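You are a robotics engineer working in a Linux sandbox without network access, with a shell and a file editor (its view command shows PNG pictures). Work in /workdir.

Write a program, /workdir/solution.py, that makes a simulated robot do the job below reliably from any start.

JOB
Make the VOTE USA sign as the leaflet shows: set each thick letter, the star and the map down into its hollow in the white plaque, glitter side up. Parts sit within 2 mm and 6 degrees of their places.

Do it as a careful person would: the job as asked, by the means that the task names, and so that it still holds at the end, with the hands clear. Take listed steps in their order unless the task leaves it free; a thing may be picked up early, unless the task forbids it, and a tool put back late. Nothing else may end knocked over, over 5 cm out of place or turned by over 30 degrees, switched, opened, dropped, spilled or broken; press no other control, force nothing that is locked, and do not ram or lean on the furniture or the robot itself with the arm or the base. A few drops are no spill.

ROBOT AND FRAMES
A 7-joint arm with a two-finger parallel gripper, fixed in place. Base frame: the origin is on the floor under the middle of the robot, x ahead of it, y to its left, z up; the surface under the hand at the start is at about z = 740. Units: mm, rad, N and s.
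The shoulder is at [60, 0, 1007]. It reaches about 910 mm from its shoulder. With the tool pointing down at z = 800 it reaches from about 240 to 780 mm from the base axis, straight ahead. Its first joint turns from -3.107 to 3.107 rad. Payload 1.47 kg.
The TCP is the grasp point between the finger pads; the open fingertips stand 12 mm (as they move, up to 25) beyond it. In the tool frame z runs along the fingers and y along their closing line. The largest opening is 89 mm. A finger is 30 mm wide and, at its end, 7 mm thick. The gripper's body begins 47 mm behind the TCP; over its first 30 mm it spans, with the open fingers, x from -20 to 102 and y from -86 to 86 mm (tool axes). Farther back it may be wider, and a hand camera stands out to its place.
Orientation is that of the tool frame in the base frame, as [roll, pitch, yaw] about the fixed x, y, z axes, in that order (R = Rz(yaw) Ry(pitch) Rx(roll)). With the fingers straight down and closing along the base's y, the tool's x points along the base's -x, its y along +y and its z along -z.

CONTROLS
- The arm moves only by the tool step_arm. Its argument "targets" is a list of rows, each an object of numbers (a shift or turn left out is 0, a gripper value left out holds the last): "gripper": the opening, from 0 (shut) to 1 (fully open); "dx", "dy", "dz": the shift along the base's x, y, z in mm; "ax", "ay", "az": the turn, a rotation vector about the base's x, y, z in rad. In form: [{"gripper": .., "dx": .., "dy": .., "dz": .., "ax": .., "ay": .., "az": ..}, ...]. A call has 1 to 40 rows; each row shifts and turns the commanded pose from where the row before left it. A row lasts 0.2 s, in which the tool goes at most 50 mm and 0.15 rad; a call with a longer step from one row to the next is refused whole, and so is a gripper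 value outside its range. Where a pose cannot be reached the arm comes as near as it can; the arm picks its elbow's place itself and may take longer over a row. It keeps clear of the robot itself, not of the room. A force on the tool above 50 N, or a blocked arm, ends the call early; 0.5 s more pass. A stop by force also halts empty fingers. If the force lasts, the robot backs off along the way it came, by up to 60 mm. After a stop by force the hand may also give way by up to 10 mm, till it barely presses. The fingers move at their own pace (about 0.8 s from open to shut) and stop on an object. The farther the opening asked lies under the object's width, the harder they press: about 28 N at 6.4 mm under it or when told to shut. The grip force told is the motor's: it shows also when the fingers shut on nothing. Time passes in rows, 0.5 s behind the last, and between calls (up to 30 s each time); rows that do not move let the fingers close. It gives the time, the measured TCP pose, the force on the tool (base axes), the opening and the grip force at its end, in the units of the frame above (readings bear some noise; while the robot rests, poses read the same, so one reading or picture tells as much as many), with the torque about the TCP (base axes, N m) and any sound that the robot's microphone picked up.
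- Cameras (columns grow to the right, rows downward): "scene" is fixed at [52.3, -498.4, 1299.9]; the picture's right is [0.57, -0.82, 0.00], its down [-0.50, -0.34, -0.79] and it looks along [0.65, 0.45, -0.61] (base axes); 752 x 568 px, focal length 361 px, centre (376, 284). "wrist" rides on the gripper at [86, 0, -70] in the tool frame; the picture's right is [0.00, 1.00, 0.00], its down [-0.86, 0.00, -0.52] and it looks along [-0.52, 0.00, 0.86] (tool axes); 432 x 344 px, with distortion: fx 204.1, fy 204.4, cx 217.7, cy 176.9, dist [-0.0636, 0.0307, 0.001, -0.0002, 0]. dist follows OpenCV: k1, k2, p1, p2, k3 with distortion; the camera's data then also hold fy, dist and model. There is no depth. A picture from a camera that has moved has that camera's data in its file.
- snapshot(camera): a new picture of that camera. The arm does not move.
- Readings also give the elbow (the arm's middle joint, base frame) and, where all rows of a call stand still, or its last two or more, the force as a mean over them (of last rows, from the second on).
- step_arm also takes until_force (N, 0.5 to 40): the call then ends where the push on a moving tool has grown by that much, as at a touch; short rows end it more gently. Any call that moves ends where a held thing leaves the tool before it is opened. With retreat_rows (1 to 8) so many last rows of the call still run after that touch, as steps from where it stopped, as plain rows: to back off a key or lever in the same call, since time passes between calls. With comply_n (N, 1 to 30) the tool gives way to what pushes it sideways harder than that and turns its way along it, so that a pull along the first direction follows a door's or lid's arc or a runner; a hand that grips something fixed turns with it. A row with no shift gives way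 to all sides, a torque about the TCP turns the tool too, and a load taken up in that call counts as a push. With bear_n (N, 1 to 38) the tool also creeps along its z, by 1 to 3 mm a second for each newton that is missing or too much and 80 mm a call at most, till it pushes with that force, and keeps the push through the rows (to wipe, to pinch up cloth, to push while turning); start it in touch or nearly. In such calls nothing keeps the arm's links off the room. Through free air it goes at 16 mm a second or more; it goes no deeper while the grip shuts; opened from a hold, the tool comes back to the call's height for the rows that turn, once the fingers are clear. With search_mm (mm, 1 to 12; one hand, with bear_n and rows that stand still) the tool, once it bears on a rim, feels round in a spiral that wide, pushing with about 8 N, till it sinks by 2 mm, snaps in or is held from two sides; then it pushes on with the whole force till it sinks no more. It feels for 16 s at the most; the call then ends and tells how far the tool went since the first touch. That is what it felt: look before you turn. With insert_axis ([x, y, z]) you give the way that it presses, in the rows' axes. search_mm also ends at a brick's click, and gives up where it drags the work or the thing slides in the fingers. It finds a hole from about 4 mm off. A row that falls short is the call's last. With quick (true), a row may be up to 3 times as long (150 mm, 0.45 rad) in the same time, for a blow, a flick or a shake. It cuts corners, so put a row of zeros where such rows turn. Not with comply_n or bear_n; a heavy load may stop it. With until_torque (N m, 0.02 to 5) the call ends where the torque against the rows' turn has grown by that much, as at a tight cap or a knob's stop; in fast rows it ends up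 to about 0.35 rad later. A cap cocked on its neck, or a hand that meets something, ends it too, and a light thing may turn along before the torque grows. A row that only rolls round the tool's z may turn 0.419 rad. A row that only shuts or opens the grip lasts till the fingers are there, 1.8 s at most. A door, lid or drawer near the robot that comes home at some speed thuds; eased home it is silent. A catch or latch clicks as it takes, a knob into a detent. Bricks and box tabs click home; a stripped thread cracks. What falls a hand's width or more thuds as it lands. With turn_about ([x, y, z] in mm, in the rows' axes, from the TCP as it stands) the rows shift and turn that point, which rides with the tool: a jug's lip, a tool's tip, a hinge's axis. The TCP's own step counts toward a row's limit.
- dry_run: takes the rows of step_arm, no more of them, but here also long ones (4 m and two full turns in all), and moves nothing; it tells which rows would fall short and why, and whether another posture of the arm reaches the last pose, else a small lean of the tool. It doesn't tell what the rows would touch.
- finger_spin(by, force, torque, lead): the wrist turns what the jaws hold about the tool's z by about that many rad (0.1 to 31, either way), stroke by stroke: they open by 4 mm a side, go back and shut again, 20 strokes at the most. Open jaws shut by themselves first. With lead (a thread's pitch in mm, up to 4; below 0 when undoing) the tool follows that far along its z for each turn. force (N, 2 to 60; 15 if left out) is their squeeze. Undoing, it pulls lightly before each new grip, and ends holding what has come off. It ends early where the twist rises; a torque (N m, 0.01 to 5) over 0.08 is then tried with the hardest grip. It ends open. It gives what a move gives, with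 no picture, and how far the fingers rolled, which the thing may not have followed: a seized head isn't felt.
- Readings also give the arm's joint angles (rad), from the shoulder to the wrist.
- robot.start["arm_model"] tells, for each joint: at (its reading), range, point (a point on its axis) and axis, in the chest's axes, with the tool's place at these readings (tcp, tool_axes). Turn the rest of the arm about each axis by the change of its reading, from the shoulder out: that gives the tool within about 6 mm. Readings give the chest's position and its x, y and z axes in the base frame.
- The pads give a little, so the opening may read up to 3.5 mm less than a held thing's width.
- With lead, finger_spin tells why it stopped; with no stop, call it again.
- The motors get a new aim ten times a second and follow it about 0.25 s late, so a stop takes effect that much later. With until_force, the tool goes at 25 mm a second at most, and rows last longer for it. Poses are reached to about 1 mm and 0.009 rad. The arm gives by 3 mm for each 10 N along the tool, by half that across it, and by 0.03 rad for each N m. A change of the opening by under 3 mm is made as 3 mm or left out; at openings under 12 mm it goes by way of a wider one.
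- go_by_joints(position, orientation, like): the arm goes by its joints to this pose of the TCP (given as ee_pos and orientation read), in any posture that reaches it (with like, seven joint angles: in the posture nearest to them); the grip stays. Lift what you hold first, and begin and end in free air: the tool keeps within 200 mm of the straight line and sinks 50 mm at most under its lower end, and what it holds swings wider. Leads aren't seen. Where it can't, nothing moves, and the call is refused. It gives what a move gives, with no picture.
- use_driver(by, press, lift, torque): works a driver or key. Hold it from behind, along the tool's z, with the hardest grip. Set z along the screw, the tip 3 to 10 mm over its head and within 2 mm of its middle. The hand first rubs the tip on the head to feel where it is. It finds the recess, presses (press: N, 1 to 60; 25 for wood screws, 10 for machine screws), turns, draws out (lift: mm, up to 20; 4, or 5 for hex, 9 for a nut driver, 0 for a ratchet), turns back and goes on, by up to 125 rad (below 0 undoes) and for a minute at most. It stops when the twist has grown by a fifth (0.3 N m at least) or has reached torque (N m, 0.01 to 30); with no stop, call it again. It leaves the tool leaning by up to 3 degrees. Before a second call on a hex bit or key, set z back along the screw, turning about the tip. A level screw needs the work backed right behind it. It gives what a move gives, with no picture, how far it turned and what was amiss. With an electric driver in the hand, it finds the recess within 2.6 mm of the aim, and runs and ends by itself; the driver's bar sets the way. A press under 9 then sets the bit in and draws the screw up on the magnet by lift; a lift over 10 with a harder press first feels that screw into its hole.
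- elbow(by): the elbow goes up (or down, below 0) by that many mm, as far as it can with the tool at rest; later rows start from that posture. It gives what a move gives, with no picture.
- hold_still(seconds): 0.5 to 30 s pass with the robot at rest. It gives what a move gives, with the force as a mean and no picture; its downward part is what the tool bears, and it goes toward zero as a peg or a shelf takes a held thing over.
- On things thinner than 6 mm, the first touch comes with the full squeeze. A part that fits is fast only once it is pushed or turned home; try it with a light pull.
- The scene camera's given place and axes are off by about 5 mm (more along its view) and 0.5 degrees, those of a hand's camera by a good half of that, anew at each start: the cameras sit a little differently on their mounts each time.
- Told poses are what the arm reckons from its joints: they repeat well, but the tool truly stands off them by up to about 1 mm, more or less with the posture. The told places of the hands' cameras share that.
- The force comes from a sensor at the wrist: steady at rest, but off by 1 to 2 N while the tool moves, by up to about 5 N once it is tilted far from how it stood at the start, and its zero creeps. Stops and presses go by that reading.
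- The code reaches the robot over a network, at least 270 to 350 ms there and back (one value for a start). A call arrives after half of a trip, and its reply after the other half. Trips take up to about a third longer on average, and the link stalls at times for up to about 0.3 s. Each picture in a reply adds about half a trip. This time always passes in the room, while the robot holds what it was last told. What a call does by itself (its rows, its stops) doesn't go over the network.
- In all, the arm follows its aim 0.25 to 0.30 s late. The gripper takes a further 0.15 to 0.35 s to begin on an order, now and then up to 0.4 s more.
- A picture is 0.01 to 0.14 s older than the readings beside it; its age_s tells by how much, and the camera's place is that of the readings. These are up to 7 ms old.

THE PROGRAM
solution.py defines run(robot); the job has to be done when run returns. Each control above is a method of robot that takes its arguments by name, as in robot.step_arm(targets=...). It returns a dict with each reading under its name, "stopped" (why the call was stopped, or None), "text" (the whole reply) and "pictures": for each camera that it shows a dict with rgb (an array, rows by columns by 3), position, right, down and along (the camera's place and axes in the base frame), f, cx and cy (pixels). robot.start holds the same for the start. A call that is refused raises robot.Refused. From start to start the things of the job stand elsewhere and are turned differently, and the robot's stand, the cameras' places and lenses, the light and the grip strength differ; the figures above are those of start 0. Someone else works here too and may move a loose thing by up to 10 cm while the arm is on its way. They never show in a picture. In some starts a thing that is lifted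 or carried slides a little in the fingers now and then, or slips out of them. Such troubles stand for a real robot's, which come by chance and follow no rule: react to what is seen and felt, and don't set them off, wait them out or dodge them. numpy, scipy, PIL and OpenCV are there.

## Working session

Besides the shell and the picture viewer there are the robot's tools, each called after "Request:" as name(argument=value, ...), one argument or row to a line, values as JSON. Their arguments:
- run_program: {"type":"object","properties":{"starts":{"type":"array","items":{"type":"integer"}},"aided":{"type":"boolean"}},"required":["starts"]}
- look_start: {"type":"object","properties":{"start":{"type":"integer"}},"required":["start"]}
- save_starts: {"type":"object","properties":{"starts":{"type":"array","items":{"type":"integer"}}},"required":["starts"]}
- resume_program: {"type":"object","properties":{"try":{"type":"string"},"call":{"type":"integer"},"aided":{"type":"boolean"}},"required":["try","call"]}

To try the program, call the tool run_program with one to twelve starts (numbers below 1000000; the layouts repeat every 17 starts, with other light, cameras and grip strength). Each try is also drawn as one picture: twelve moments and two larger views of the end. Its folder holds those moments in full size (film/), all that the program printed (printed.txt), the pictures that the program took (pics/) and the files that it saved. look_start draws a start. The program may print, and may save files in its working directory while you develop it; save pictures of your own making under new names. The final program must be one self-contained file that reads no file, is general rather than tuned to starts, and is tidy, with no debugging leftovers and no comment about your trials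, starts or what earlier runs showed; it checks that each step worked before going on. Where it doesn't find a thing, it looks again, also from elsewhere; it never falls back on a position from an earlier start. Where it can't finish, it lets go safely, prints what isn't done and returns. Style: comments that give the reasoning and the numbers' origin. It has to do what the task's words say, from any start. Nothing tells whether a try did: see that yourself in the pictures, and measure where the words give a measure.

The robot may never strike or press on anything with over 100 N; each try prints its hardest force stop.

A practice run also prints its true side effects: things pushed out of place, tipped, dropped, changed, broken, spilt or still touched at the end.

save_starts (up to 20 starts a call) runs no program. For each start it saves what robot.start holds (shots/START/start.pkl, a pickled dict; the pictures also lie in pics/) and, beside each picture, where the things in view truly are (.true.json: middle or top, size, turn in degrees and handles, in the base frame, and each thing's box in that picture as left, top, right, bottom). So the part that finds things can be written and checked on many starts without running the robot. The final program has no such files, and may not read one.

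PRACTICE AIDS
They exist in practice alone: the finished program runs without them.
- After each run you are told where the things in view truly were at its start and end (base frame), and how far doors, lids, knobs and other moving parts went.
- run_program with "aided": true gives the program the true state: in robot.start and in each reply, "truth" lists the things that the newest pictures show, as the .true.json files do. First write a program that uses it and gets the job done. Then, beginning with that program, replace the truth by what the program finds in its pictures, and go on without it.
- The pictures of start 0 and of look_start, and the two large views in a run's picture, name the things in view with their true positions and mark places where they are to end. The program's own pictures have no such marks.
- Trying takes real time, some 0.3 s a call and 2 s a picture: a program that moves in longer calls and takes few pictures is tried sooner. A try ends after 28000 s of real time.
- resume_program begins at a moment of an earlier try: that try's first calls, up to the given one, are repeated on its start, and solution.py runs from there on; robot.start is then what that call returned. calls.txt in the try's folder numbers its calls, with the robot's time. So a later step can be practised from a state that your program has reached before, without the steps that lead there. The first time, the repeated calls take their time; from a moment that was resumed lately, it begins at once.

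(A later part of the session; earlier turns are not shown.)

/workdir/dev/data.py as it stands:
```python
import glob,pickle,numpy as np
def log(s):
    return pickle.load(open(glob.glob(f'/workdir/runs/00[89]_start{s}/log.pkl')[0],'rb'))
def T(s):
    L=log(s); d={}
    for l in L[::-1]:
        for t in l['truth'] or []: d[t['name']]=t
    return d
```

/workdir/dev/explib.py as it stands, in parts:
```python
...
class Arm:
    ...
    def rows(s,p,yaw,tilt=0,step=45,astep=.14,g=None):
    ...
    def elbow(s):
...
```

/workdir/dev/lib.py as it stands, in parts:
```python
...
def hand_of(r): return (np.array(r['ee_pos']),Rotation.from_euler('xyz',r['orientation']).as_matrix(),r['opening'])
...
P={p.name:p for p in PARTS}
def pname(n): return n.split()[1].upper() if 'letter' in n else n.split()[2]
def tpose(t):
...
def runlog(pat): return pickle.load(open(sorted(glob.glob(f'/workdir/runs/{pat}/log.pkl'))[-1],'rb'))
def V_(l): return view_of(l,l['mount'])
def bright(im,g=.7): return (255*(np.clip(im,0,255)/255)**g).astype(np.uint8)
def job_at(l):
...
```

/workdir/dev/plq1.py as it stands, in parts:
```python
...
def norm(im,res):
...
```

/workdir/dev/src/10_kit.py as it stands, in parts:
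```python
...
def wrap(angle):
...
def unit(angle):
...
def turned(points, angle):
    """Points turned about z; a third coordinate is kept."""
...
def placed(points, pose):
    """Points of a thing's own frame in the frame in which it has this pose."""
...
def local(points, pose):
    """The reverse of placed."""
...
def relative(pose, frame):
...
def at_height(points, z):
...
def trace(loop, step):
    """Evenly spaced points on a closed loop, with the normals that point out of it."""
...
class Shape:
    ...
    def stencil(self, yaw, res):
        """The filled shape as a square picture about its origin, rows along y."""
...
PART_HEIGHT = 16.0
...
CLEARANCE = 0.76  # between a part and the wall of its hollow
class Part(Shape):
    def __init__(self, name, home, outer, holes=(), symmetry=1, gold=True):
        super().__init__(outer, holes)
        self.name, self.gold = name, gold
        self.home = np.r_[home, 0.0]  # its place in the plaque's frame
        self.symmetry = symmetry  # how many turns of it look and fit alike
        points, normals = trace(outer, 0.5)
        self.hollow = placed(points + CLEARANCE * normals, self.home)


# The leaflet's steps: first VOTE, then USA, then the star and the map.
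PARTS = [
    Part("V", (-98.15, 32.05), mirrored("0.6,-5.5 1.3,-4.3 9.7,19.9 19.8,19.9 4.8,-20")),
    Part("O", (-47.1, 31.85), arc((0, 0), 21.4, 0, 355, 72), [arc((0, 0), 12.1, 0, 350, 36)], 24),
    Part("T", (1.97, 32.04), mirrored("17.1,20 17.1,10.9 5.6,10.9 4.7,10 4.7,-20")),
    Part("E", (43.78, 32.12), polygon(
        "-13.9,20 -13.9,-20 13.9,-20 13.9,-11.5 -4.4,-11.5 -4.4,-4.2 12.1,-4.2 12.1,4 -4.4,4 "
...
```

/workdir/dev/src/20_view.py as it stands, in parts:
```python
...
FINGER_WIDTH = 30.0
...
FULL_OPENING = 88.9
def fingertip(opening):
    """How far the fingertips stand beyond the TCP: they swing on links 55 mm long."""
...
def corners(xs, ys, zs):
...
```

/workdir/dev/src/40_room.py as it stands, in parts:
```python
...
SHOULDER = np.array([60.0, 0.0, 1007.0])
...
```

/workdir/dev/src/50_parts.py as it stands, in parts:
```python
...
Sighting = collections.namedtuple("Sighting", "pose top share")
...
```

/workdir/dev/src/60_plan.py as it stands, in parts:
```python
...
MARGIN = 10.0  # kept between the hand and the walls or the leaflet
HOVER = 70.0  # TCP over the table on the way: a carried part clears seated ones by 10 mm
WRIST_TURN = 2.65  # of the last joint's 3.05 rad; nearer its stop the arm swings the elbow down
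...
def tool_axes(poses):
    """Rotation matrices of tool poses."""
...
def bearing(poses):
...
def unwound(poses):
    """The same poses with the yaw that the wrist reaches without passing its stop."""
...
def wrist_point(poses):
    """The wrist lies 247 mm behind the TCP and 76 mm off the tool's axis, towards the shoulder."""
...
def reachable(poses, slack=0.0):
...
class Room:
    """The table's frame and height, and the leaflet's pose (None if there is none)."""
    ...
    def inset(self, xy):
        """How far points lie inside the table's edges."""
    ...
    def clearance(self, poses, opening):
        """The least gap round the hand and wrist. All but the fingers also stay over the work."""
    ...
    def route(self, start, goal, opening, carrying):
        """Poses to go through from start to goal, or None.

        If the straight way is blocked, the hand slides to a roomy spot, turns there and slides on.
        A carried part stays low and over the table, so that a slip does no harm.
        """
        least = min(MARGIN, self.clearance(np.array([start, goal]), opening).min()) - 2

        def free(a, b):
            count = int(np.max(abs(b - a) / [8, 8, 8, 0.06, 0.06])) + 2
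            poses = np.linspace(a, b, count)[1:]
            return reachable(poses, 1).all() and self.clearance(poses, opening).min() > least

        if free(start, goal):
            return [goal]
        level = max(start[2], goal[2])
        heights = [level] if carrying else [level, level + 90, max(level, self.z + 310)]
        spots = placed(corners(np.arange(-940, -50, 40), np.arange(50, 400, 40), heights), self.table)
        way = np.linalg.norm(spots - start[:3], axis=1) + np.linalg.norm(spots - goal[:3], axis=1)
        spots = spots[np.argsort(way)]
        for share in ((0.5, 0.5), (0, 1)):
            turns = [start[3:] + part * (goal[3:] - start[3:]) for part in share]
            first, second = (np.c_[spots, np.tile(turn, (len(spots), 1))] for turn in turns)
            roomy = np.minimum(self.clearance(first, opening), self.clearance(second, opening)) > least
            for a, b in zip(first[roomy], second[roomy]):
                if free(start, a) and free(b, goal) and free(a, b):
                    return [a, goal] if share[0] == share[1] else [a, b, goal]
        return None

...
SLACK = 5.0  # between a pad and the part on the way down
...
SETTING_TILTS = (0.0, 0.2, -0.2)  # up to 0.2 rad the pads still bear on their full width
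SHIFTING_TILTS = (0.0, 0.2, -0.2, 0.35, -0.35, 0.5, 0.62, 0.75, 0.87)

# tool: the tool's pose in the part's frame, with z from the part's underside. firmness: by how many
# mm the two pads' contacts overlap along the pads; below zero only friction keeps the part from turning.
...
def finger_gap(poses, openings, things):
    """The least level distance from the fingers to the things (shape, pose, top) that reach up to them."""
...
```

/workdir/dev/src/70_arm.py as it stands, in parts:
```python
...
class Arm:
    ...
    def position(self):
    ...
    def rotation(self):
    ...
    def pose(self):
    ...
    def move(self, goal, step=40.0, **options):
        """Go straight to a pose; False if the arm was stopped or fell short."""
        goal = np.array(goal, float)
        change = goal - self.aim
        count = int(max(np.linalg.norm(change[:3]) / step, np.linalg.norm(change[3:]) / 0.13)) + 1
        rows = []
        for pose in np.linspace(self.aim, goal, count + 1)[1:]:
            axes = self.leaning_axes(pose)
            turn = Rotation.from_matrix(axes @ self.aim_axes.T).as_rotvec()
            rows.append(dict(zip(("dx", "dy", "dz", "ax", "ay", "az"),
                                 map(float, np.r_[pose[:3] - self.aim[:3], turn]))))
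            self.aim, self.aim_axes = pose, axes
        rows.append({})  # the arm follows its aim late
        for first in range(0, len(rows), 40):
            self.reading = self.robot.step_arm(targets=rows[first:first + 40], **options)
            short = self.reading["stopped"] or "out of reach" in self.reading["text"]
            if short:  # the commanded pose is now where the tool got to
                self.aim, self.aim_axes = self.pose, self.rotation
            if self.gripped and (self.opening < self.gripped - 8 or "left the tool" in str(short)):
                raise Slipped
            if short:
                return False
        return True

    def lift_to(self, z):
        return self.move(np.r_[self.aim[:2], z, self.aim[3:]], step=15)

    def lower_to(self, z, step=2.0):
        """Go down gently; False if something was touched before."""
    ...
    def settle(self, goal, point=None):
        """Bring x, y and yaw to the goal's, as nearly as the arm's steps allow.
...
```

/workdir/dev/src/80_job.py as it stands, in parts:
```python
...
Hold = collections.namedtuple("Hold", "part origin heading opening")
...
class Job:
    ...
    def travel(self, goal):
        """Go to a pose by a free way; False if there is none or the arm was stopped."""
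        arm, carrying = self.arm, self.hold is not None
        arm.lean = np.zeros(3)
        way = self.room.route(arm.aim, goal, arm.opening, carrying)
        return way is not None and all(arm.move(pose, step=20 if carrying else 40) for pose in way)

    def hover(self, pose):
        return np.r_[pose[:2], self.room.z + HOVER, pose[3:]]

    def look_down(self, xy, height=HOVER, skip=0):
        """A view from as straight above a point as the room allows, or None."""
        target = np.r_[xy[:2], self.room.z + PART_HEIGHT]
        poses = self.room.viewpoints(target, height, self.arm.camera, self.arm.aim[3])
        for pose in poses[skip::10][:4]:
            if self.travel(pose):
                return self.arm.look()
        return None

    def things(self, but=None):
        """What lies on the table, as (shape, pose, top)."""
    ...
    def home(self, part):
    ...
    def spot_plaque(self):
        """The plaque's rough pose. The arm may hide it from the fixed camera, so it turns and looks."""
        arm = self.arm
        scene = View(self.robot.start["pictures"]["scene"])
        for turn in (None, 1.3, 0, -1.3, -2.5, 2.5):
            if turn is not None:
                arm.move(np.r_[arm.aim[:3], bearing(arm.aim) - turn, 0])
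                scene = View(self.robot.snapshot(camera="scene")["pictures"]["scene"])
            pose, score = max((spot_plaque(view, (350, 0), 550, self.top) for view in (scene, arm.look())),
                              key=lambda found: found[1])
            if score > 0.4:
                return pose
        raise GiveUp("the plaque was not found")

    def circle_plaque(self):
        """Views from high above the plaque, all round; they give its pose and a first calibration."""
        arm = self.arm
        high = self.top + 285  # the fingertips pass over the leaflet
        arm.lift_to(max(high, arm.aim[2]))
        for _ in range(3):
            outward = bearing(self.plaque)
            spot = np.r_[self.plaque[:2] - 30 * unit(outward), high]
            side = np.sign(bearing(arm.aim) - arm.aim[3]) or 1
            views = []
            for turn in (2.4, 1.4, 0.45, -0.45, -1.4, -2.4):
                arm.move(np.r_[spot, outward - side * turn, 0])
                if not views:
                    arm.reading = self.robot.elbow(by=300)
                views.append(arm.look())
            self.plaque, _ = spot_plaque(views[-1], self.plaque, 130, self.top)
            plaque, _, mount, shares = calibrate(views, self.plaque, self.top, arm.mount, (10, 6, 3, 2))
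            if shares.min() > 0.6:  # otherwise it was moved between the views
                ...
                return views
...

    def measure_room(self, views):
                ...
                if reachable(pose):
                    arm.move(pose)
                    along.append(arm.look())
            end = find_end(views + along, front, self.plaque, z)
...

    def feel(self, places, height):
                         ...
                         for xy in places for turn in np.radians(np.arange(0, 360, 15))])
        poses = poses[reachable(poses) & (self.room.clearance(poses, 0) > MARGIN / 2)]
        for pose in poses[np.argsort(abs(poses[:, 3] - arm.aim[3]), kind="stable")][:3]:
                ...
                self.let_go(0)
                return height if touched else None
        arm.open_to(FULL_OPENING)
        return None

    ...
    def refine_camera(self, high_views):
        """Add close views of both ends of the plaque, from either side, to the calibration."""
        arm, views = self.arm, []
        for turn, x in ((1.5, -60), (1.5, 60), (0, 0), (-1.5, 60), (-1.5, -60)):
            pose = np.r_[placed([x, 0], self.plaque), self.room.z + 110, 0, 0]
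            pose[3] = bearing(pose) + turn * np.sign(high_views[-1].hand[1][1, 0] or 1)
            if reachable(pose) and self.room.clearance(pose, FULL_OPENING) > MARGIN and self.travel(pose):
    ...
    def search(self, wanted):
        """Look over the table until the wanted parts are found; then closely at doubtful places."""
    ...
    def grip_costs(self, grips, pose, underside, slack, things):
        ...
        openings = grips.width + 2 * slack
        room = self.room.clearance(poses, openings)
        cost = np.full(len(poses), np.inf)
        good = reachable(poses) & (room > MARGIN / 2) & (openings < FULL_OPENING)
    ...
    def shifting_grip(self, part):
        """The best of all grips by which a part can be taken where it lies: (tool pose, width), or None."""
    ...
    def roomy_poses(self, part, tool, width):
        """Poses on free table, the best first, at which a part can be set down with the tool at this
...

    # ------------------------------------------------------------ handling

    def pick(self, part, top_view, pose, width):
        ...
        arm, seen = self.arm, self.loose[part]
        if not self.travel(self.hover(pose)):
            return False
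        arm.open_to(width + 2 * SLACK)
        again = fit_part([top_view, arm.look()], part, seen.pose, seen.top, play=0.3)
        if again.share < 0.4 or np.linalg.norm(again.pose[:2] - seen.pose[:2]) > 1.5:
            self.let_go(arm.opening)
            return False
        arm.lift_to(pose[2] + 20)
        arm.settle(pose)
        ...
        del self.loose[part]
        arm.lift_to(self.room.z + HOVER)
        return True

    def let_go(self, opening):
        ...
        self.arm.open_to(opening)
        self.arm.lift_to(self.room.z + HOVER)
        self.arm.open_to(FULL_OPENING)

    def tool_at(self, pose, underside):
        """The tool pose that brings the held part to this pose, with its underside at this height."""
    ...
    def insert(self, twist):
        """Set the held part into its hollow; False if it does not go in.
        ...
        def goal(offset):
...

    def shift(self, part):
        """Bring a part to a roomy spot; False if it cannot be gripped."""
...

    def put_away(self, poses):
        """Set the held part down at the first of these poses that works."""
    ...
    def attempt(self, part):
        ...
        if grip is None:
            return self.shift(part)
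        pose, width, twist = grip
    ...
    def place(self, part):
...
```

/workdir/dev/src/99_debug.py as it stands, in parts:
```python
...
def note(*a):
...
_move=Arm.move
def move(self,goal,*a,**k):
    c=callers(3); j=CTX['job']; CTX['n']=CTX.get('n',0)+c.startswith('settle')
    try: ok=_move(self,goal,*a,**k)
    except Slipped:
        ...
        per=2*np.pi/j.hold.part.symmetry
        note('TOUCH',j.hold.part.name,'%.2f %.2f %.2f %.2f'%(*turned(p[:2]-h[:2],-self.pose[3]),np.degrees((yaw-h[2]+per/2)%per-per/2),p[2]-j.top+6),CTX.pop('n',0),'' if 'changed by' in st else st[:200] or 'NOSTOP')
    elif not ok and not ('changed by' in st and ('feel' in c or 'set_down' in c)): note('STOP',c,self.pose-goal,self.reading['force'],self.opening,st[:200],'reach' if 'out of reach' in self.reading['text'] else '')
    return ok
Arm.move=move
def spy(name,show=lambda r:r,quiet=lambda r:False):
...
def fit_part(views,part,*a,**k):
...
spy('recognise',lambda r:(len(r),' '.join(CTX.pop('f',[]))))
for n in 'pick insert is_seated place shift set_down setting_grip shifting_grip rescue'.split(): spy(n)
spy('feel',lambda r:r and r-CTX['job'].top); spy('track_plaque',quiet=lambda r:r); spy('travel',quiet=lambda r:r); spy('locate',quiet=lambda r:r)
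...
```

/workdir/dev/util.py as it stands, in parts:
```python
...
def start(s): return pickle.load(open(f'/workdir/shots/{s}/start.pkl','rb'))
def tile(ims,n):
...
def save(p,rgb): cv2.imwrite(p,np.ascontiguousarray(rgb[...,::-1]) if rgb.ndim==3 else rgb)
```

```bash
cd /workdir/dev; cat > t15.py <<'E'
from lib import *
def moves(run,only=None):
    L=runlog(run); last={}
    for i,l in enumerate(L):
        for t in l['truth'] or []:
            n=t['name']; 
            if 'nut' in n: continue
            c=np.r_[t['centre'],t['yaw']]
            if n in last and abs(c-last[n][1]).max()>1.5:
                p=pname(n) if 'thick' in n else n
                held=any(k['hold'] and k['hold'][0]==p for k in L[last[n][0]:i+1]) or any('shift' in k['tag'] for k in L[last[n][0]:i+1]) and 'thick' in n
                if not held: print(run,p,'#%d-%d'%(last[n][0],i),'t%.0f'%l['r']['time'],last[n][1],'->',c,l['tag'])
            last[n]=(i,c)
if __name__=='__main__':
    for d in sorted(sum([glob.glob('/workdir/runs/'+a) for a in sys.argv[1:]],[])): moves(d.split('/')[-1])
E
python3 t15.py '011*' '013*'; python3 - <<'E'
import sys; sys.path.insert(0,'/workdir/dev')
from lib import *
L=runlog('013_start22'); j=job_at(L[37])
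p=np.array([678.76,346.06,810,-1.05,-.2])+[-5.86,-1.56,2.07,0.34,0.09]
print(local(p[:2],j.room.table),local(j.room.leaflet[:2],j.room.table),j.room.clearance(p,88.9),j.room.clearance(p,77.3))
print([t for t in L[3]['truth'] if 'leaflet' in t['name']])
L=runlog('013_start20')
ims=[bright(l['pic']['rgb'],.6) for l in L if local(l['r']['ee_pos'][:2],L[-1]['room'][0])[0]>-140 and local(l['r']['ee_pos'][:2],L[-1]['room'][0])[1]>200]
print(len(ims)); save('/workdir/dev/a.png',tile(ims[:2]+ims[-2:],4))
E
```

```text
011_start17 sign leaflet #53-54 t617 [602. 382. 873. -45.] -> [601. 387. 873. -44.] pick/place/run
011_start29 V #22-23 t116 [ 339. -343.  748.   59.] -> [ 287. -284.  748.   51.] pick/place/run
011_start29 sign plaque #77-78 t659 [446. -69. 749. -90.] -> [444. -70. 749. -90.] insert/place/run
011_start29 O #77-78 t659 [478. -22. 760.   9.] -> [476. -23. 760.   9.] insert/place/run
011_start29 T #77-78 t659 [478. -71. 760. -90.] -> [476. -72. 760. -91.] insert/place/run
011_start29 E #77-78 t659 [ 478. -113.  760.  -90.] -> [ 476. -114.  760.  -90.] insert/place/run
011_start29 sign plaque #78-79 t731 [444. -70. 749. -90.] -> [443. -71. 749. -92.] insert/place/run
011_start29 V #78-79 t731 [477.  28. 760. -90.] -> [478.  26. 760. -92.] insert/place/run
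011_start29 O #78-79 t731 [476. -23. 760.   9.] -> [476. -25. 760.   7.] insert/place/run
011_start29 E #78-79 t731 [ 476. -114.  760.  -90.] -> [ 474. -116.  760.  -91.] insert/place/run
011_start29 sign plaque #79-80 t798 [443. -71. 749. -92.] -> [441. -74. 749. -92.] look_down/locate/place
011_start29 V #79-80 t798 [478.  26. 760. -92.] -> [477.  23. 760. -92.] look_down/locate/place
011_start29 O #79-80 t798 [476. -25. 760.   7.] -> [474. -28. 760.   7.] look_down/locate/place
011_start29 T #79-80 t798 [475. -73. 760. -92.] -> [473. -76. 760. -92.] look_down/locate/place
011_start29 E #79-80 t798 [ 474. -116.  760.  -91.] -> [ 471. -119.  760.  -92.] look_down/locate/place
011_start29 U #79-80 t798 [414.  26. 760. -92.] -> [413.  24. 760. -93.] look_down/locate/place
011_start29 S #79-80 t798 [413. -17. 760.  89.] -> [412. -19. 760.  88.] look_down/locate/place
011_start29 star #98-99 t1108 [ 501. -474.  748.   33.] -> [ 482. -287.  748.   41.] look_down/locate/place
013_start22 E #45-46 t442 [ 677.  341.  748. -151.] -> [ 675.  352.  748. -125.] look_down/after_loss/place
013_start22 star #81-82 t974 [ 443.   82.  748. -117.] -> [ 404.  135.  748. -123.] look_down/after_loss/place
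013_start23 map #67-68 t632 [686. 127. 748. -56.] -> [667. 159. 748. -12.] look_down/after_loss/place
013_start23 map #85-86 t757 [669. 157. 748. -14.] -> [680. 159. 748.  11.] look_down/after_loss/place
[-150.12  419.65] [-422.94  281.41] -12.306095218630219 -6.525390261015389
[{'name': 'sign leaflet', 'centre': [446.0, 509.0, 873.0], 'size': [420.0, 193.0, 265.0], 'yaw': -44.0, 'tilt': 0, 'foot_top_z': [740.0, 1005.0]}]
5
```

View /workdir/dev/a.png

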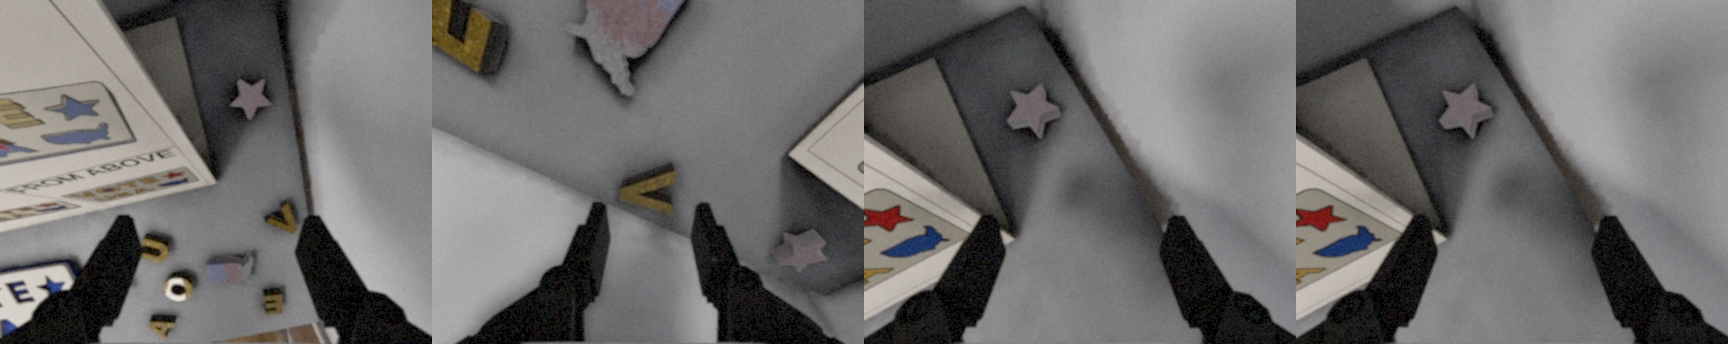

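```bash
cd /workdir/dev; cat > t16.py <<'E'
from lib import *
import re
def picks(run):
    L=runlog(run); txt=open(f'/workdir/runs/{run}/notes.txt').read().split('\n'); out=[]; cur=None; last=None
    for line in txt:
        m=re.search(r'#(\d+) (\S+)',line)
        if m:
            i=int(m[1])
            if m[2].startswith('look_down'): last=i
            if m[2].startswith('pick/attempt') and (cur is None or cur['done'] or cur['top']!=last): cur=dict(top=last,hover=i,touch=[],done=False,run=run); out.append(cur)
        if 'TOUCH' in line and cur: w=line.split(); cur['name']=w[2]; cur['touch'].append([float(x) for x in w[3:7]])
        if re.search(r' insert (True|False)',line) and cur: cur['done']=True; cur['ok']='True' in line
    return L,[c for c in out if c['touch'] and c.get('ok')]
def lev(l): return np.r_[l['r']['ee_pos'][:2],np.arctan2(hand_of(l['r'])[1][0,1],-hand_of(l['r'])[1][1,1])]
if __name__=='__main__':
  for run in sorted(d.split('/')[-1] for d in glob.glob('/workdir/runs/'+sys.argv[1])):
    L,C=picks(run)
    for c in C:
        p=P[c['name']]; lt,lh,lc=L[c['top']],L[c['hover']],L[c['hover']+1]; pose,top,_=lh['loose'][p.name]
        vt,vh,vc=V_(lt),V_(lh),V_(lc); f=lev(lc)
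        a=fit_part([vt],p,pose,top); b=fit_part([vt,vh],p,pose,top,.3); cc=fit_part([vc],p,b.pose,top); h=fit_part([vh],p,b.pose,top); d=fit_part([vh,vc],p,b.pose,top,1); e=fit_part([vt,vh,vc],p,b.pose,top,1)
        x0=relative(b.pose,f)[0]; slant=np.linalg.norm(vt.position[:2]-pose[:2])/(vt.position[2]-top)
        print(run[-2:],p.name[:2].ljust(2),'n%2d'%len(c['touch']),'in %5.2f %5.2f'%tuple(c['touch'][-1][:2]),'| sl %.1f tv %.2f tg %5.2f dyaw %4.1f r%3.0f|'%(slant,np.arcsin(hand_of(lt['r'])[1][2,0]),np.arcsin(hand_of(lc['r'])[1][2,0]),wrap(lev(lt)[2]-f[2]),np.linalg.norm(pose[:2]-SHOULDER[:2])),*['%5.2f'%(x0-relative(s.pose,f)[0]) for s in (a,h,cc,d,e)],'z %5.2f %5.2f'%(b.top-top,e.top-top))
E
python3 t16.py '013*'
```

```text
18 V  n 1 in  0.08  0.24 | sl 0.0 tv 0.25 tg  0.00 dyaw -0.4 r492|  0.02  0.19 -0.19  0.42  0.03 z -0.02 -0.10
18 O  n 1 in  0.41  0.45 | sl 0.0 tv 0.25 tg  0.00 dyaw  1.3 r597| -0.07  0.51 -0.21 -0.01 -0.07 z  0.32  0.06
18 E  n 2 in  0.55  0.26 | sl 0.0 tv 0.25 tg  0.00 dyaw  0.6 r372| -0.03  0.31 -0.13  0.15 -0.05 z  0.19  0.11
18 U  n10 in  1.58 -0.13 | sl 0.0 tv 0.25 tg  0.00 dyaw -3.1 r594| -0.18  1.23  1.12  0.56 -0.27 z  0.41  1.14
18 S  n 1 in -0.38 -0.91 | sl 0.0 tv 0.25 tg  0.00 dyaw -1.7 r670| -0.01  0.27 -0.18 -0.29 -0.07 z  0.15  0.17
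18 A  n 1 in  0.24  0.14 | sl 0.0 tv 0.25 tg  0.00 dyaw -0.4 r444| -0.01  0.35  0.31 -0.04 -0.01 z  0.12  0.28
18 st n 1 in  0.14  0.26 | sl 0.0 tv 0.25 tg -0.01 dyaw -0.4 r385| -0.01  0.07  0.56 -0.38 -0.04 z  0.04  0.45
18 ma n 1 in -0.62  0.65 | sl 0.0 tv 0.25 tg -0.00 dyaw -0.3 r609|  0.06 -0.24  0.40 -0.34  0.01 z -0.10  0.25
19 V  n 1 in  0.05  0.30 | sl 0.0 tv 0.25 tg  0.00 dyaw  0.1 r507|  0.02 -0.07  0.01 -0.62 -0.01 z -0.11 -0.00
19 O  n 1 in -0.32 -0.18 | sl 0.0 tv 0.25 tg -0.00 dyaw -2.6 r524|  0.02  0.22  0.06 -0.18 -0.09 z  0.20  0.24
20 V  n 1 in  0.05 -0.29 | sl 0.0 tv 0.25 tg  0.00 dyaw -2.9 r648| -0.05  0.25  0.50 -0.10 -0.02 z  0.19  0.38
20 O  n 1 in  0.08  0.43 | sl 0.0 tv 0.25 tg -0.00 dyaw  2.9 r518|  0.05 -0.08  0.06 -0.30 -0.02 z -0.08  0.01
20 T  n 1 in -0.33  0.74 | sl 0.0 tv 0.24 tg -0.00 dyaw  2.2 r429| -0.03  0.12  0.36 -0.07 -0.03 z  0.11  0.31
20 E  n 1 in -0.16  0.21 | sl 0.0 tv 0.24 tg -0.00 dyaw -3.0 r506| -0.04  0.38  0.07  0.20 -0.02 z  0.20  0.19
20 U  n 3 in -0.97 -0.12 | sl 0.0 tv 0.25 tg  0.00 dyaw -1.0 r587| -0.01 -0.01 -0.21 -0.30 -0.04 z  0.00 -0.10
20 S  n 1 in  0.30 -0.58 | sl 0.0 tv 0.25 tg -0.00 dyaw -0.8 r530| -0.08  0.23  0.45 -0.21 -0.06 z  0.18  0.44
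20 A  n 1 in -0.29  0.33 | sl 0.0 tv 0.25 tg -0.00 dyaw  2.0 r438|  0.03 -0.01  0.38 -0.63 -0.05 z -0.03  0.23
20 ma n 1 in  0.26 -0.46 | sl 0.0 tv 0.24 tg -0.00 dyaw -1.5 r554| -0.08  0.45  0.41 -0.02 -0.13 z  0.33  0.70
21 V  n 3 in -0.94 -0.03 | sl 0.0 tv 0.25 tg  0.01 dyaw -0.6 r329|  0.00  0.11 -0.40  0.25  0.00 z  0.03 -0.24
21 O  n 1 in  0.48  0.05 | sl 0.0 tv 0.25 tg  0.00 dyaw  0.8 r331| -0.02 -0.01  0.18 -0.60 -0.05 z -0.11  0.15
21 T  n 1 in -0.00  0.24 | sl 0.0 tv 0.26 tg  0.00 dyaw  1.2 r413| -0.07  0.18  0.11  0.31  0.04 z  0.09  0.10
21 E  n 9 in  1.34  0.43 | sl 0.0 tv 0.25 tg  0.01 dyaw -1.4 r449|  0.03 -0.01  0.40  0.29  0.10 z -0.17  0.11
21 U  n 1 in  0.40  0.65 | sl 0.0 tv 0.26 tg  0.00 dyaw  2.2 r532|  0.04  0.05  0.36 -0.14 -0.00 z  0.03  0.22
21 S  n 1 in -0.45 -0.19 | sl 0.0 tv 0.26 tg  0.01 dyaw  0.4 r356| -0.02  0.01  0.38 -0.32 -0.03 z  0.04  0.33
21 A  n 2 in  0.63 -0.57 | sl 0.0 tv 0.25 tg  0.01 dyaw -0.5 r320|  0.07 -0.41  0.06 -1.10  0.02 z -0.40 -0.17
21 st n 2 in -0.26 -0.30 | sl 0.0 tv 0.26 tg -0.19 dyaw  1.6 r729| -0.08  0.74  0.45  1.05 -0.04 z  0.54  0.54
21 ma n 1 in  0.14 -0.17 | sl 0.0 tv 0.26 tg  0.01 dyaw  2.0 r467| -0.03  0.17  0.30  0.13 -0.03 z  0.18  0.38
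22 V  n 1 in -0.01  0.37 | sl 0.0 tv 0.25 tg  0.00 dyaw -1.7 r508|  0.01  0.03  0.09 -0.40 -0.02 z  0.03  0.08
22 O  n 9 in -1.61 -0.58 | sl 0.0 tv 0.25 tg  0.00 dyaw  2.1 r444|  0.07 -0.09  0.00 -0.16 -0.01 z -0.07 -0.05
22 T  n 1 in -0.25  0.29 | sl 0.0 tv 0.25 tg -0.00 dyaw  1.7 r654| -0.03  0.10 -0.25  0.52  0.01 z  0.05 -0.15
22 E  n 1 in -0.19  0.05 | sl 0.0 tv 0.25 tg  0.00 dyaw  2.9 r313| -0.09  0.38 -0.06  0.72 -0.07 z  0.30  0.36
22 U  n 1 in  0.28  0.12 | sl 0.0 tv 0.25 tg -0.00 dyaw  1.5 r462| -0.02  0.14 -0.20  0.17  0.04 z -0.06 -0.25
22 S  n 7 in -0.24  0.68 | sl 0.0 tv 0.25 tg  0.21 dyaw -0.5 r605| -0.08  0.31  0.14 -0.20 -0.10 z  0.09  0.48
22 A  n 7 in -0.41  0.32 | sl 0.0 tv 0.26 tg  0.01 dyaw  1.3 r468|  0.01  0.14  0.00 -0.09  0.05 z -0.05 -0.07
22 st n 1 in  0.28 -0.26 | sl 0.0 tv 0.25 tg  0.00 dyaw  1.0 r368| -0.04  0.25  0.24  0.34 -0.03 z  0.22  0.29
22 ma n 1 in -0.21  0.10 | sl 0.0 tv 0.25 tg  0.00 dyaw -0.4 r382|  0.03 -0.29 -0.06 -0.37  0.01 z -0.08 -0.11
23 V  n 1 in  0.21  0.24 | sl 0.0 tv 0.25 tg -0.00 dyaw  2.1 r529|  0.13 -0.38 -0.22 -1.02  0.03 z -0.32 -0.32
23 O  n 1 in  0.04  0.18 | sl 0.0 tv 0.25 tg -0.00 dyaw -1.8 r668|  0.05 -0.09 -0.23 -0.47 -0.03 z -0.01 -0.05
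23 T  n 1 in  0.62 -0.36 | sl 0.0 tv 0.25 tg  0.00 dyaw  1.5 r579|  0.06 -0.12 -0.25 -0.03  0.01 z -0.11 -0.33
23 E  n 1 in  0.38  0.52 | sl 0.0 tv 0.25 tg -0.00 dyaw  1.9 r537|  0.00 -0.04 -0.34  0.07  0.02 z -0.03 -0.23
23 U  n 1 in  0.19  0.26 | sl 0.0 tv 0.25 tg  0.00 dyaw -2.3 r602|  0.06 -0.36 -0.36 -0.73  0.03 z -0.25 -0.45
23 S  n 1 in  0.46  0.37 | sl 0.0 tv 0.26 tg  0.00 dyaw  1.6 r524|  0.02 -0.12 -0.23 -0.51 -0.06 z -0.07 -0.07
23 A  n 1 in -0.10  0.13 | sl 0.0 tv 0.25 tg  0.00 dyaw -2.3 r433|  0.07 -0.29 -0.97  0.09  0.10 z -0.29 -0.99
23 st n 1 in  0.32  0.34 | sl 0.0 tv 0.26 tg  0.20 dyaw  0.1 r721| -0.01  0.06  0.01  0.19  0.01 z -0.03 -0.06
23 ma n 4 in  0.46  0.85 | sl 0.1 tv 0.25 tg -0.00 dyaw -0.6 r640|  0.07 -0.20 -0.94 -0.11 -0.04 z -0.21 -0.93
```

```bash
cd /workdir/dev; cat > ed.py <<'E'
class Ed:
    def __init__(s,n): s.p='/workdir/dev/src/'+n; s.s=open(s.p).read()
    def rep(s,a,b,n=1):
        assert s.s.count(a)==n,(s.s.count(a),a); s.s=s.s.replace(a,b); open(s.p,'w').write(s.s); return s
    def between(s,a,b,new):
        i=s.s.index(a); j=s.s.index(b,i) if b else len(s.s); s.s=s.s[:i]+new+s.s[j:]; open(s.p,'w').write(s.s); return s
E
python3 - <<'E'
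from ed import Ed
e=Ed('70_arm.py')
e.between('''        for first in range(0, len(rows), 40):''','    def lift_to','''        return all(self.take(self.robot.step_arm(targets=rows[first:first + 40], **options))
                   for first in range(0, len(rows), 40))

    def take(self, reading):
        """Take in the reply to a move; False if the arm was stopped or fell short."""
        self.reading = reading
        short = reading["stopped"] or "out of reach" in reading["text"]
        if short:  # the commanded pose is now where the tool got to
            self.aim, self.aim_axes = self.pose, self.rotation
        if self.gripped and (self.opening < self.gripped - 8 or "left the tool" in str(short)):
            raise Slipped
        return not short

    def go(self, goal, step=40.0):
        """A long move. Left alone the elbow wanders sideways until the forearm meets the wall."""
        arrived = self.move(goal, step)
        sideways = unit(bearing(wrist_point(self.pose)) + np.pi / 2)
        if abs((self.reading["elbow"] - SHOULDER)[:2] @ sideways) > 40:
            self.take(self.robot.elbow(by=300))
        return arrived

''')
e=Ed('60_plan.py')
e.rep('''        least = min(MARGIN, self.clearance(np.array([start, goal]), opening).min()) - 2
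''','''        here, there = self.clearance(np.array([start, goal]), opening)
        least = min(MARGIN, here, there) - 2
        if there < TIGHT - 2:
            return None
''')
e.rep('''        way = np.linalg.norm(spots - start''','''        # A lane beside the leaflet has to be entered and left along its middle.
        mouths = turned(corners([0], np.arange(-240, 0, 40), [0]), self.table[2])
        spots = np.vstack([spots, start[:3] + mouths, goal[:3] + mouths])
        way = np.linalg.norm(spots - start''')
e.rep('''HOVER = 70.0''','''TIGHT = 5.0  # the same where a part leaves no choice
HOVER = 70.0''')
e=Ed('10_kit.py')
e.rep('''        self.hollow = placed(points + CLEARANCE * normals, self.home)
''','''        self.hollow = placed(points + CLEARANCE * normals, self.home)
        inner = ndimage.binary_erosion(self.stencil(0, 1) > 0.5, iterations=3)
        self.core = np.argwhere(inner)[:, ::-1] - len(inner) // 2  # points well inside its face
''')
e=Ed('80_job.py')
e.rep('arm.move(pose, step=20 if carrying else 40)','arm.go(pose, step=20 if carrying else 40)')
e.rep('''            if self.travel(pose):
                return self.arm.look()''','''            if self.travel(pose):
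                if self.arm.opening < FULL_OPENING - 3:
                    self.arm.open_to(FULL_OPENING)
                return self.arm.look()''')
e.rep("arm.move(np.r_[arm.aim[:3], bearing(arm.aim) - turn, 0])","arm.go(np.r_[arm.aim[:3], bearing(arm.aim) - turn, 0])")
e.rep('''                arm.move(np.r_[spot, outward - side * turn, 0])
                if not views:
                    arm.reading = self.robot.elbow(by=300)
''','''                arm.go(np.r_[spot, outward - side * turn, 0])
''')
e.rep('''                    arm.move(pose)
                    along''','''                    arm.go(pose)
                    along''')
e.rep('''                return height if touched else None
        arm.open_to(FULL_OPENING)
''','''                return height if touched else None
''')
e.rep('''        arm, views = self.arm, []
''','''        arm, views = self.arm, []
        arm.lift_to(self.room.z + 110)
        arm.open_to(FULL_OPENING)
''')
e.rep('''        if not self.travel(self.hover(pose)):
            return False
        arm.open_to(width + 2 * SLACK)
''','''        arm.open_to(width + 2 * SLACK)
        if not self.travel(self.hover(pose)):
            return False
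''')
e.rep('''        self.arm.lift_to(self.room.z + HOVER)
        self.arm.open_to(FULL_OPENING)
''','''        self.arm.lift_to(self.room.z + HOVER)
''')
e.rep('''            self.let_go(arm.opening)
            return False
        arm.lift_to(pose[2] + 20)''','''            return False
        arm.lift_to(pose[2] + 20)''')
e.rep('''> 3:
            self.let_go(arm.opening)''','''> 3:
            arm.lift_to(self.room.z + HOVER)''')
e.rep('MARGIN / 2','TIGHT',2)
e.rep('''        room = self.room.clearance(poses, openings)
''','''        room = np.minimum(self.room.clearance(poses, openings), self.room.clearance(self.hover(poses), openings))
''')
e.rep('''    def hover(self, pose):
        return np.r_[pose[:2], self.room.z + HOVER, pose[3:]]
''','''    def hover(self, poses):
        return np.where(np.arange(5) == 2, self.room.z + HOVER, poses)
''')
e.rep('''    # ------------------------------------------------------------ handling
''','''    def dragging_way(self, part):
        """How a fingertip on its top can pull a part towards the open: (tool pose, shift), or None."""
        seen, others, room = self.loose[part], self.things(but=part), self.room
        steps = np.linspace(0, 1, 14)[:, None, None]
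        ways = np.vstack([length * unit(room.table[2] + np.radians(np.arange(0, 360, 10)))
                          for length in (40, 80, 130)])
        swept = at_height(placed(trace(part.outer, 4)[0], seen.pose) + (steps * ways)[:, :, None], room.z)
        near = np.min([shape.distance(swept, pose) for shape, pose, _ in others], 0).min(-1)
        wall, edge = room.gap(swept).min(-1), room.inset(swept).min(-1)
        far = np.linalg.norm(swept.mean(2)[..., :2] - SHOULDER[:2], axis=-1)
        ease = np.minimum(wall, 80) + 2 * np.minimum(near, 20) - 0.5 * np.maximum(far - 680, 0)
        gain = ease[-1] - ease[0] - 0.05 * np.linalg.norm(ways, axis=1)
        for gap, enough in ((near, 3), (wall, 5), (edge, 15)):
            gain[(gap < np.minimum(gap[0], enough) - 0.5).any(0)] = 0
        # The fingers' lowest edge bears on the part behind its middle, so that it cannot tip forward.
        core = placed(part.core, seen.pose)
        poses = np.array([(0, 0, 0, yaw, tilt) for yaw in room.table[2] + np.radians(np.arange(0, 360, 5))
                          for tilt in DRAGGING_TILTS])
        lowest = np.stack([-np.sign(poses[:, 4]) * FINGER_WIDTH / 2, 0 * poses[:, 4], 0 * poses[:, 4] + fingertip(0)], 1)
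        reach = np.einsum("nij,nj->ni", tool_axes(poses), lowest)
        for way in ways[np.argsort(-gain)[:np.sum(gain > 5)]]:
            behind = seen.pose[:2] - 6 * way / np.linalg.norm(way)
            poses[:, :3] = np.r_[core[np.argmin(np.linalg.norm(core - behind, axis=1))], seen.top] - reach
            track = unwound(poses) + steps * np.r_[way, 0, 0, 0]
            track = np.concatenate([track, self.hover(track[[0, -1]])])
            gap = np.where(reachable(track), room.clearance(track, 0), 0).min(0)
            gap *= finger_gap(track[0], 0 * gap, others) > 2
            if gap.max() > TIGHT:
                return track[0, np.argmax(np.minimum(gap, 20) - 5 * abs(poses[:, 4]) - 99 * (gap <= TIGHT))], way
        return None

    # ------------------------------------------------------------ handling
''')
e.between('    def shift(self','    def put_away','''    def shift(self, part, view):
        """Carry a part to a roomy spot; False if there is no way to."""
        seen, grip = self.loose[part], self.shifting_grip(part)
        if grip is None:
            return False
        pose, width = grip
        tool = np.r_[local(pose[:2], seen.pose), pose[2] - seen.top + PART_HEIGHT, pose[3] - seen.pose[2], pose[4]]
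        targets = list(itertools.islice(self.roomy_poses(part, tool, width), 3))
        if targets and self.pick(part, view, pose, width):
            self.put_away(targets + [seen.pose])
        return bool(targets)

    def drag(self, part):
        """Pull a part that the open fingers cannot get at towards the open; False if there is no way to."""
        arm, seen, plan = self.arm, self.loose[part], self.dragging_way(part)
        if plan is None:
            return False
        pose, way = plan
        arm.open_to(0)
        if not self.travel(self.hover(pose)):
            return False
        arm.settle(pose)
        if not arm.lower_to(pose[2] - 6, step=1.5) and arm.position[2] < pose[2] + 4:
            arm.lift_to(arm.aim[2] - 2)  # about 6 N, as the arm gives
            arm.move(arm.aim + np.r_[way, 0, 0, 0], step=5)
            self.loose[part] = seen._replace(pose=seen.pose + np.r_[way, 0])
        arm.lift_to(self.room.z + HOVER)
        return True

    def make_room(self, part, view):
        """Move a part to where it can be gripped, or else a neighbour that is in the way."""
        if self.shift(part, view) or self.drag(part):
            return True
        distance = {other: np.linalg.norm(seen.pose[:2] - self.loose[part].pose[:2])
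                    for other, seen in self.loose.items() if other is not part}
        for other in sorted(distance, key=distance.get):
            view = distance[other] < 150 and self.locate(other)
            if view and (self.shift(other, view) or self.drag(other)):
                return True
        return False

''')
e.rep('return self.shift(part)','return self.make_room(part, view)')
e=Ed('60_plan.py')
e.rep('''0.62, 0.75, 0.87)
''','''0.62, 0.75, 0.87)
DRAGGING_TILTS = (0.0, 0.2, -0.2, 0.35, -0.35, 0.5, -0.5, 0.62, 0.75, 0.87)
''')
e=Ed('99_debug.py')
e.rep("shifting_grip rescue","shifting_grip rescue drag dragging_way")
e.rep("    try: ok=_move(self,goal,*a,**k)","""    if 'lower_to/insert' in c and j.hold: CTX['s']=turned((self.position+self.rotation@j.hold.origin)[:2]-j.home(j.hold.part)[:2],-self.pose[3])
    try: ok=_move(self,goal,*a,**k)""")
e.rep("CTX.pop('n',0),","CTX.pop('n',0),'from %.2f %.2f'%tuple(CTX['s']),")
e.rep("    return ok\n","    if c.startswith('drag'): note('  dragmove',self.pose-goal,self.reading['force'])\n    return ok\n")
E
cat > mock.py <<'E'
from lib import *
import lib
class MArm:
    def __init__(s): s.opening=88.9; s.lean=0; s.camera=np.array([86,0,-70.]); s.log=[]
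    def go(s,p,step=0): s.aim=np.array(p); return True
    def open_to(s,o): s.opening=min(o,88.9)
    def lift_to(s,z): s.aim=s.aim.copy(); s.aim[2]=z
    def look(s): return True
class MJob(Job):
    def __init__(s,n,jit=None):
        t=T(n); rooms=pickle.load(open('/workdir/dev/room.pkl','rb')); s.room=Room(rooms[n][0],740.,rooms[n][1]); s.top=758.
        s.plaque=tpose(t['sign plaque']); s.arm=MArm(); s.arm.aim=unwound(np.r_[s.plaque[:2],1040,0,0]); s.hold=None; s.seated=[]; s.out=[]
        s.loose={P[pname(k)]:Sighting(tpose(v),756.,1) for k,v in t.items() if 'thick' in k}
        if jit is not None:
            for p,se in s.loose.items(): s.loose[p]=se._replace(pose=se.pose+jit.normal(0,1,3)*[1.5,1.5,.02])
            s.room.table=s.room.table+jit.normal(0,1,3)*[1.5,1.5,.003]; s.room.leaflet=s.room.leaflet+jit.normal(0,1,3)*[1.5,1.5,.003]
    def locate(s,part):
        v=s.look_down(s.loose[part].pose)
        if not v: s.out.append('NOVIEW')
        return True
    def pick(s,part,view,pose,width):
        s.arm.open_to(width+10)
        if not s.travel(s.hover(pose)): s.out.append('NOWAY'); return False
        seen=s.loose.pop(part); s.hold=Hold(part,(np.r_[seen.pose[:2],740]-pose[:3])@tool_axes(pose),seen.pose[2]-pose[3],width); s.arm.opening=width
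        s.out.append('%s%s'%(part.name,'(%.1f)'%pose[4] if pose[4] else '')); return True
    def set_down(s,pose):
        if not s.travel(s.hover(s.tool_at(pose,740))): s.out.append('NOWAYdown'); return False
        s.loose[s.hold.part]=Sighting(pose,756.,1); s.hold=None; s.out.append('>%d,%d'%tuple(local(pose[:2],s.room.table))); return True
    def insert(s,twist):
        if not s.travel(s.hover(s.tool_at(s.home(s.hold.part)+[0,0,twist],752))): s.out.append('NOWAYin'); return False
        s.seated.append(s.hold.part); s.hold=None; return True
    def is_seated(s,p): return True
    def drag(s,part):
        plan=s.dragging_way(part)
        if plan is None: return False
        pose,way=plan; s.arm.open_to(0)
        if not s.travel(s.hover(pose)): s.out.append('NOWAYdrag'); return False
        s.out.append('DRAG%s(t%.1f,%s,c%.0f)'%(part.name,pose[4],turned(way,-s.room.table[2]).round(),s.room.clearance(pose,0))); s.arm.aim=s.arm.aim+np.r_[way,0,0,0]
        s.loose[part]=s.loose[part]._replace(pose=s.loose[part].pose+np.r_[way,0]); return True
if __name__=='__main__':
  for n in range(17):
    t=time.time(); j=MJob(n,np.random.default_rng(int(sys.argv[1])+n) if len(sys.argv)>1 else None)
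    for p in PARTS:
        if p not in j.loose: j.out.append('?'+p.name); continue
        if not j.place(p): j.out.append('FAIL'+p.name+str(local(j.loose[p].pose[:2],j.room.table).round()))
    print(n,' '.join(j.out),'%.0fs'%(time.time()-t),flush=True)
E
python3 mock.py
```

```text
0 V O T(0.2) E U(0.2) S A star map 1sTraceback (most recent call last):
  File "/workdir/dev/mock.py", line 45, in <module>
    if not j.place(p): j.out.append('FAIL'+p.name+str(local(j.loose[p].pose[:2],j.room.table).round()))
           ~~~~~~~^^^
  File "<string>", line 1465, in place
  File "<string>", line 1447, in attempt
  File "<string>", line 1425, in make_room
  File "/workdir/dev/mock.py", line 34, in drag
    plan=s.dragging_way(part)
  File "<string>", line 1269, in dragging_way
  File "<string>", line 655, in inset
ValueError: too many values to unpack (expected 2)
```

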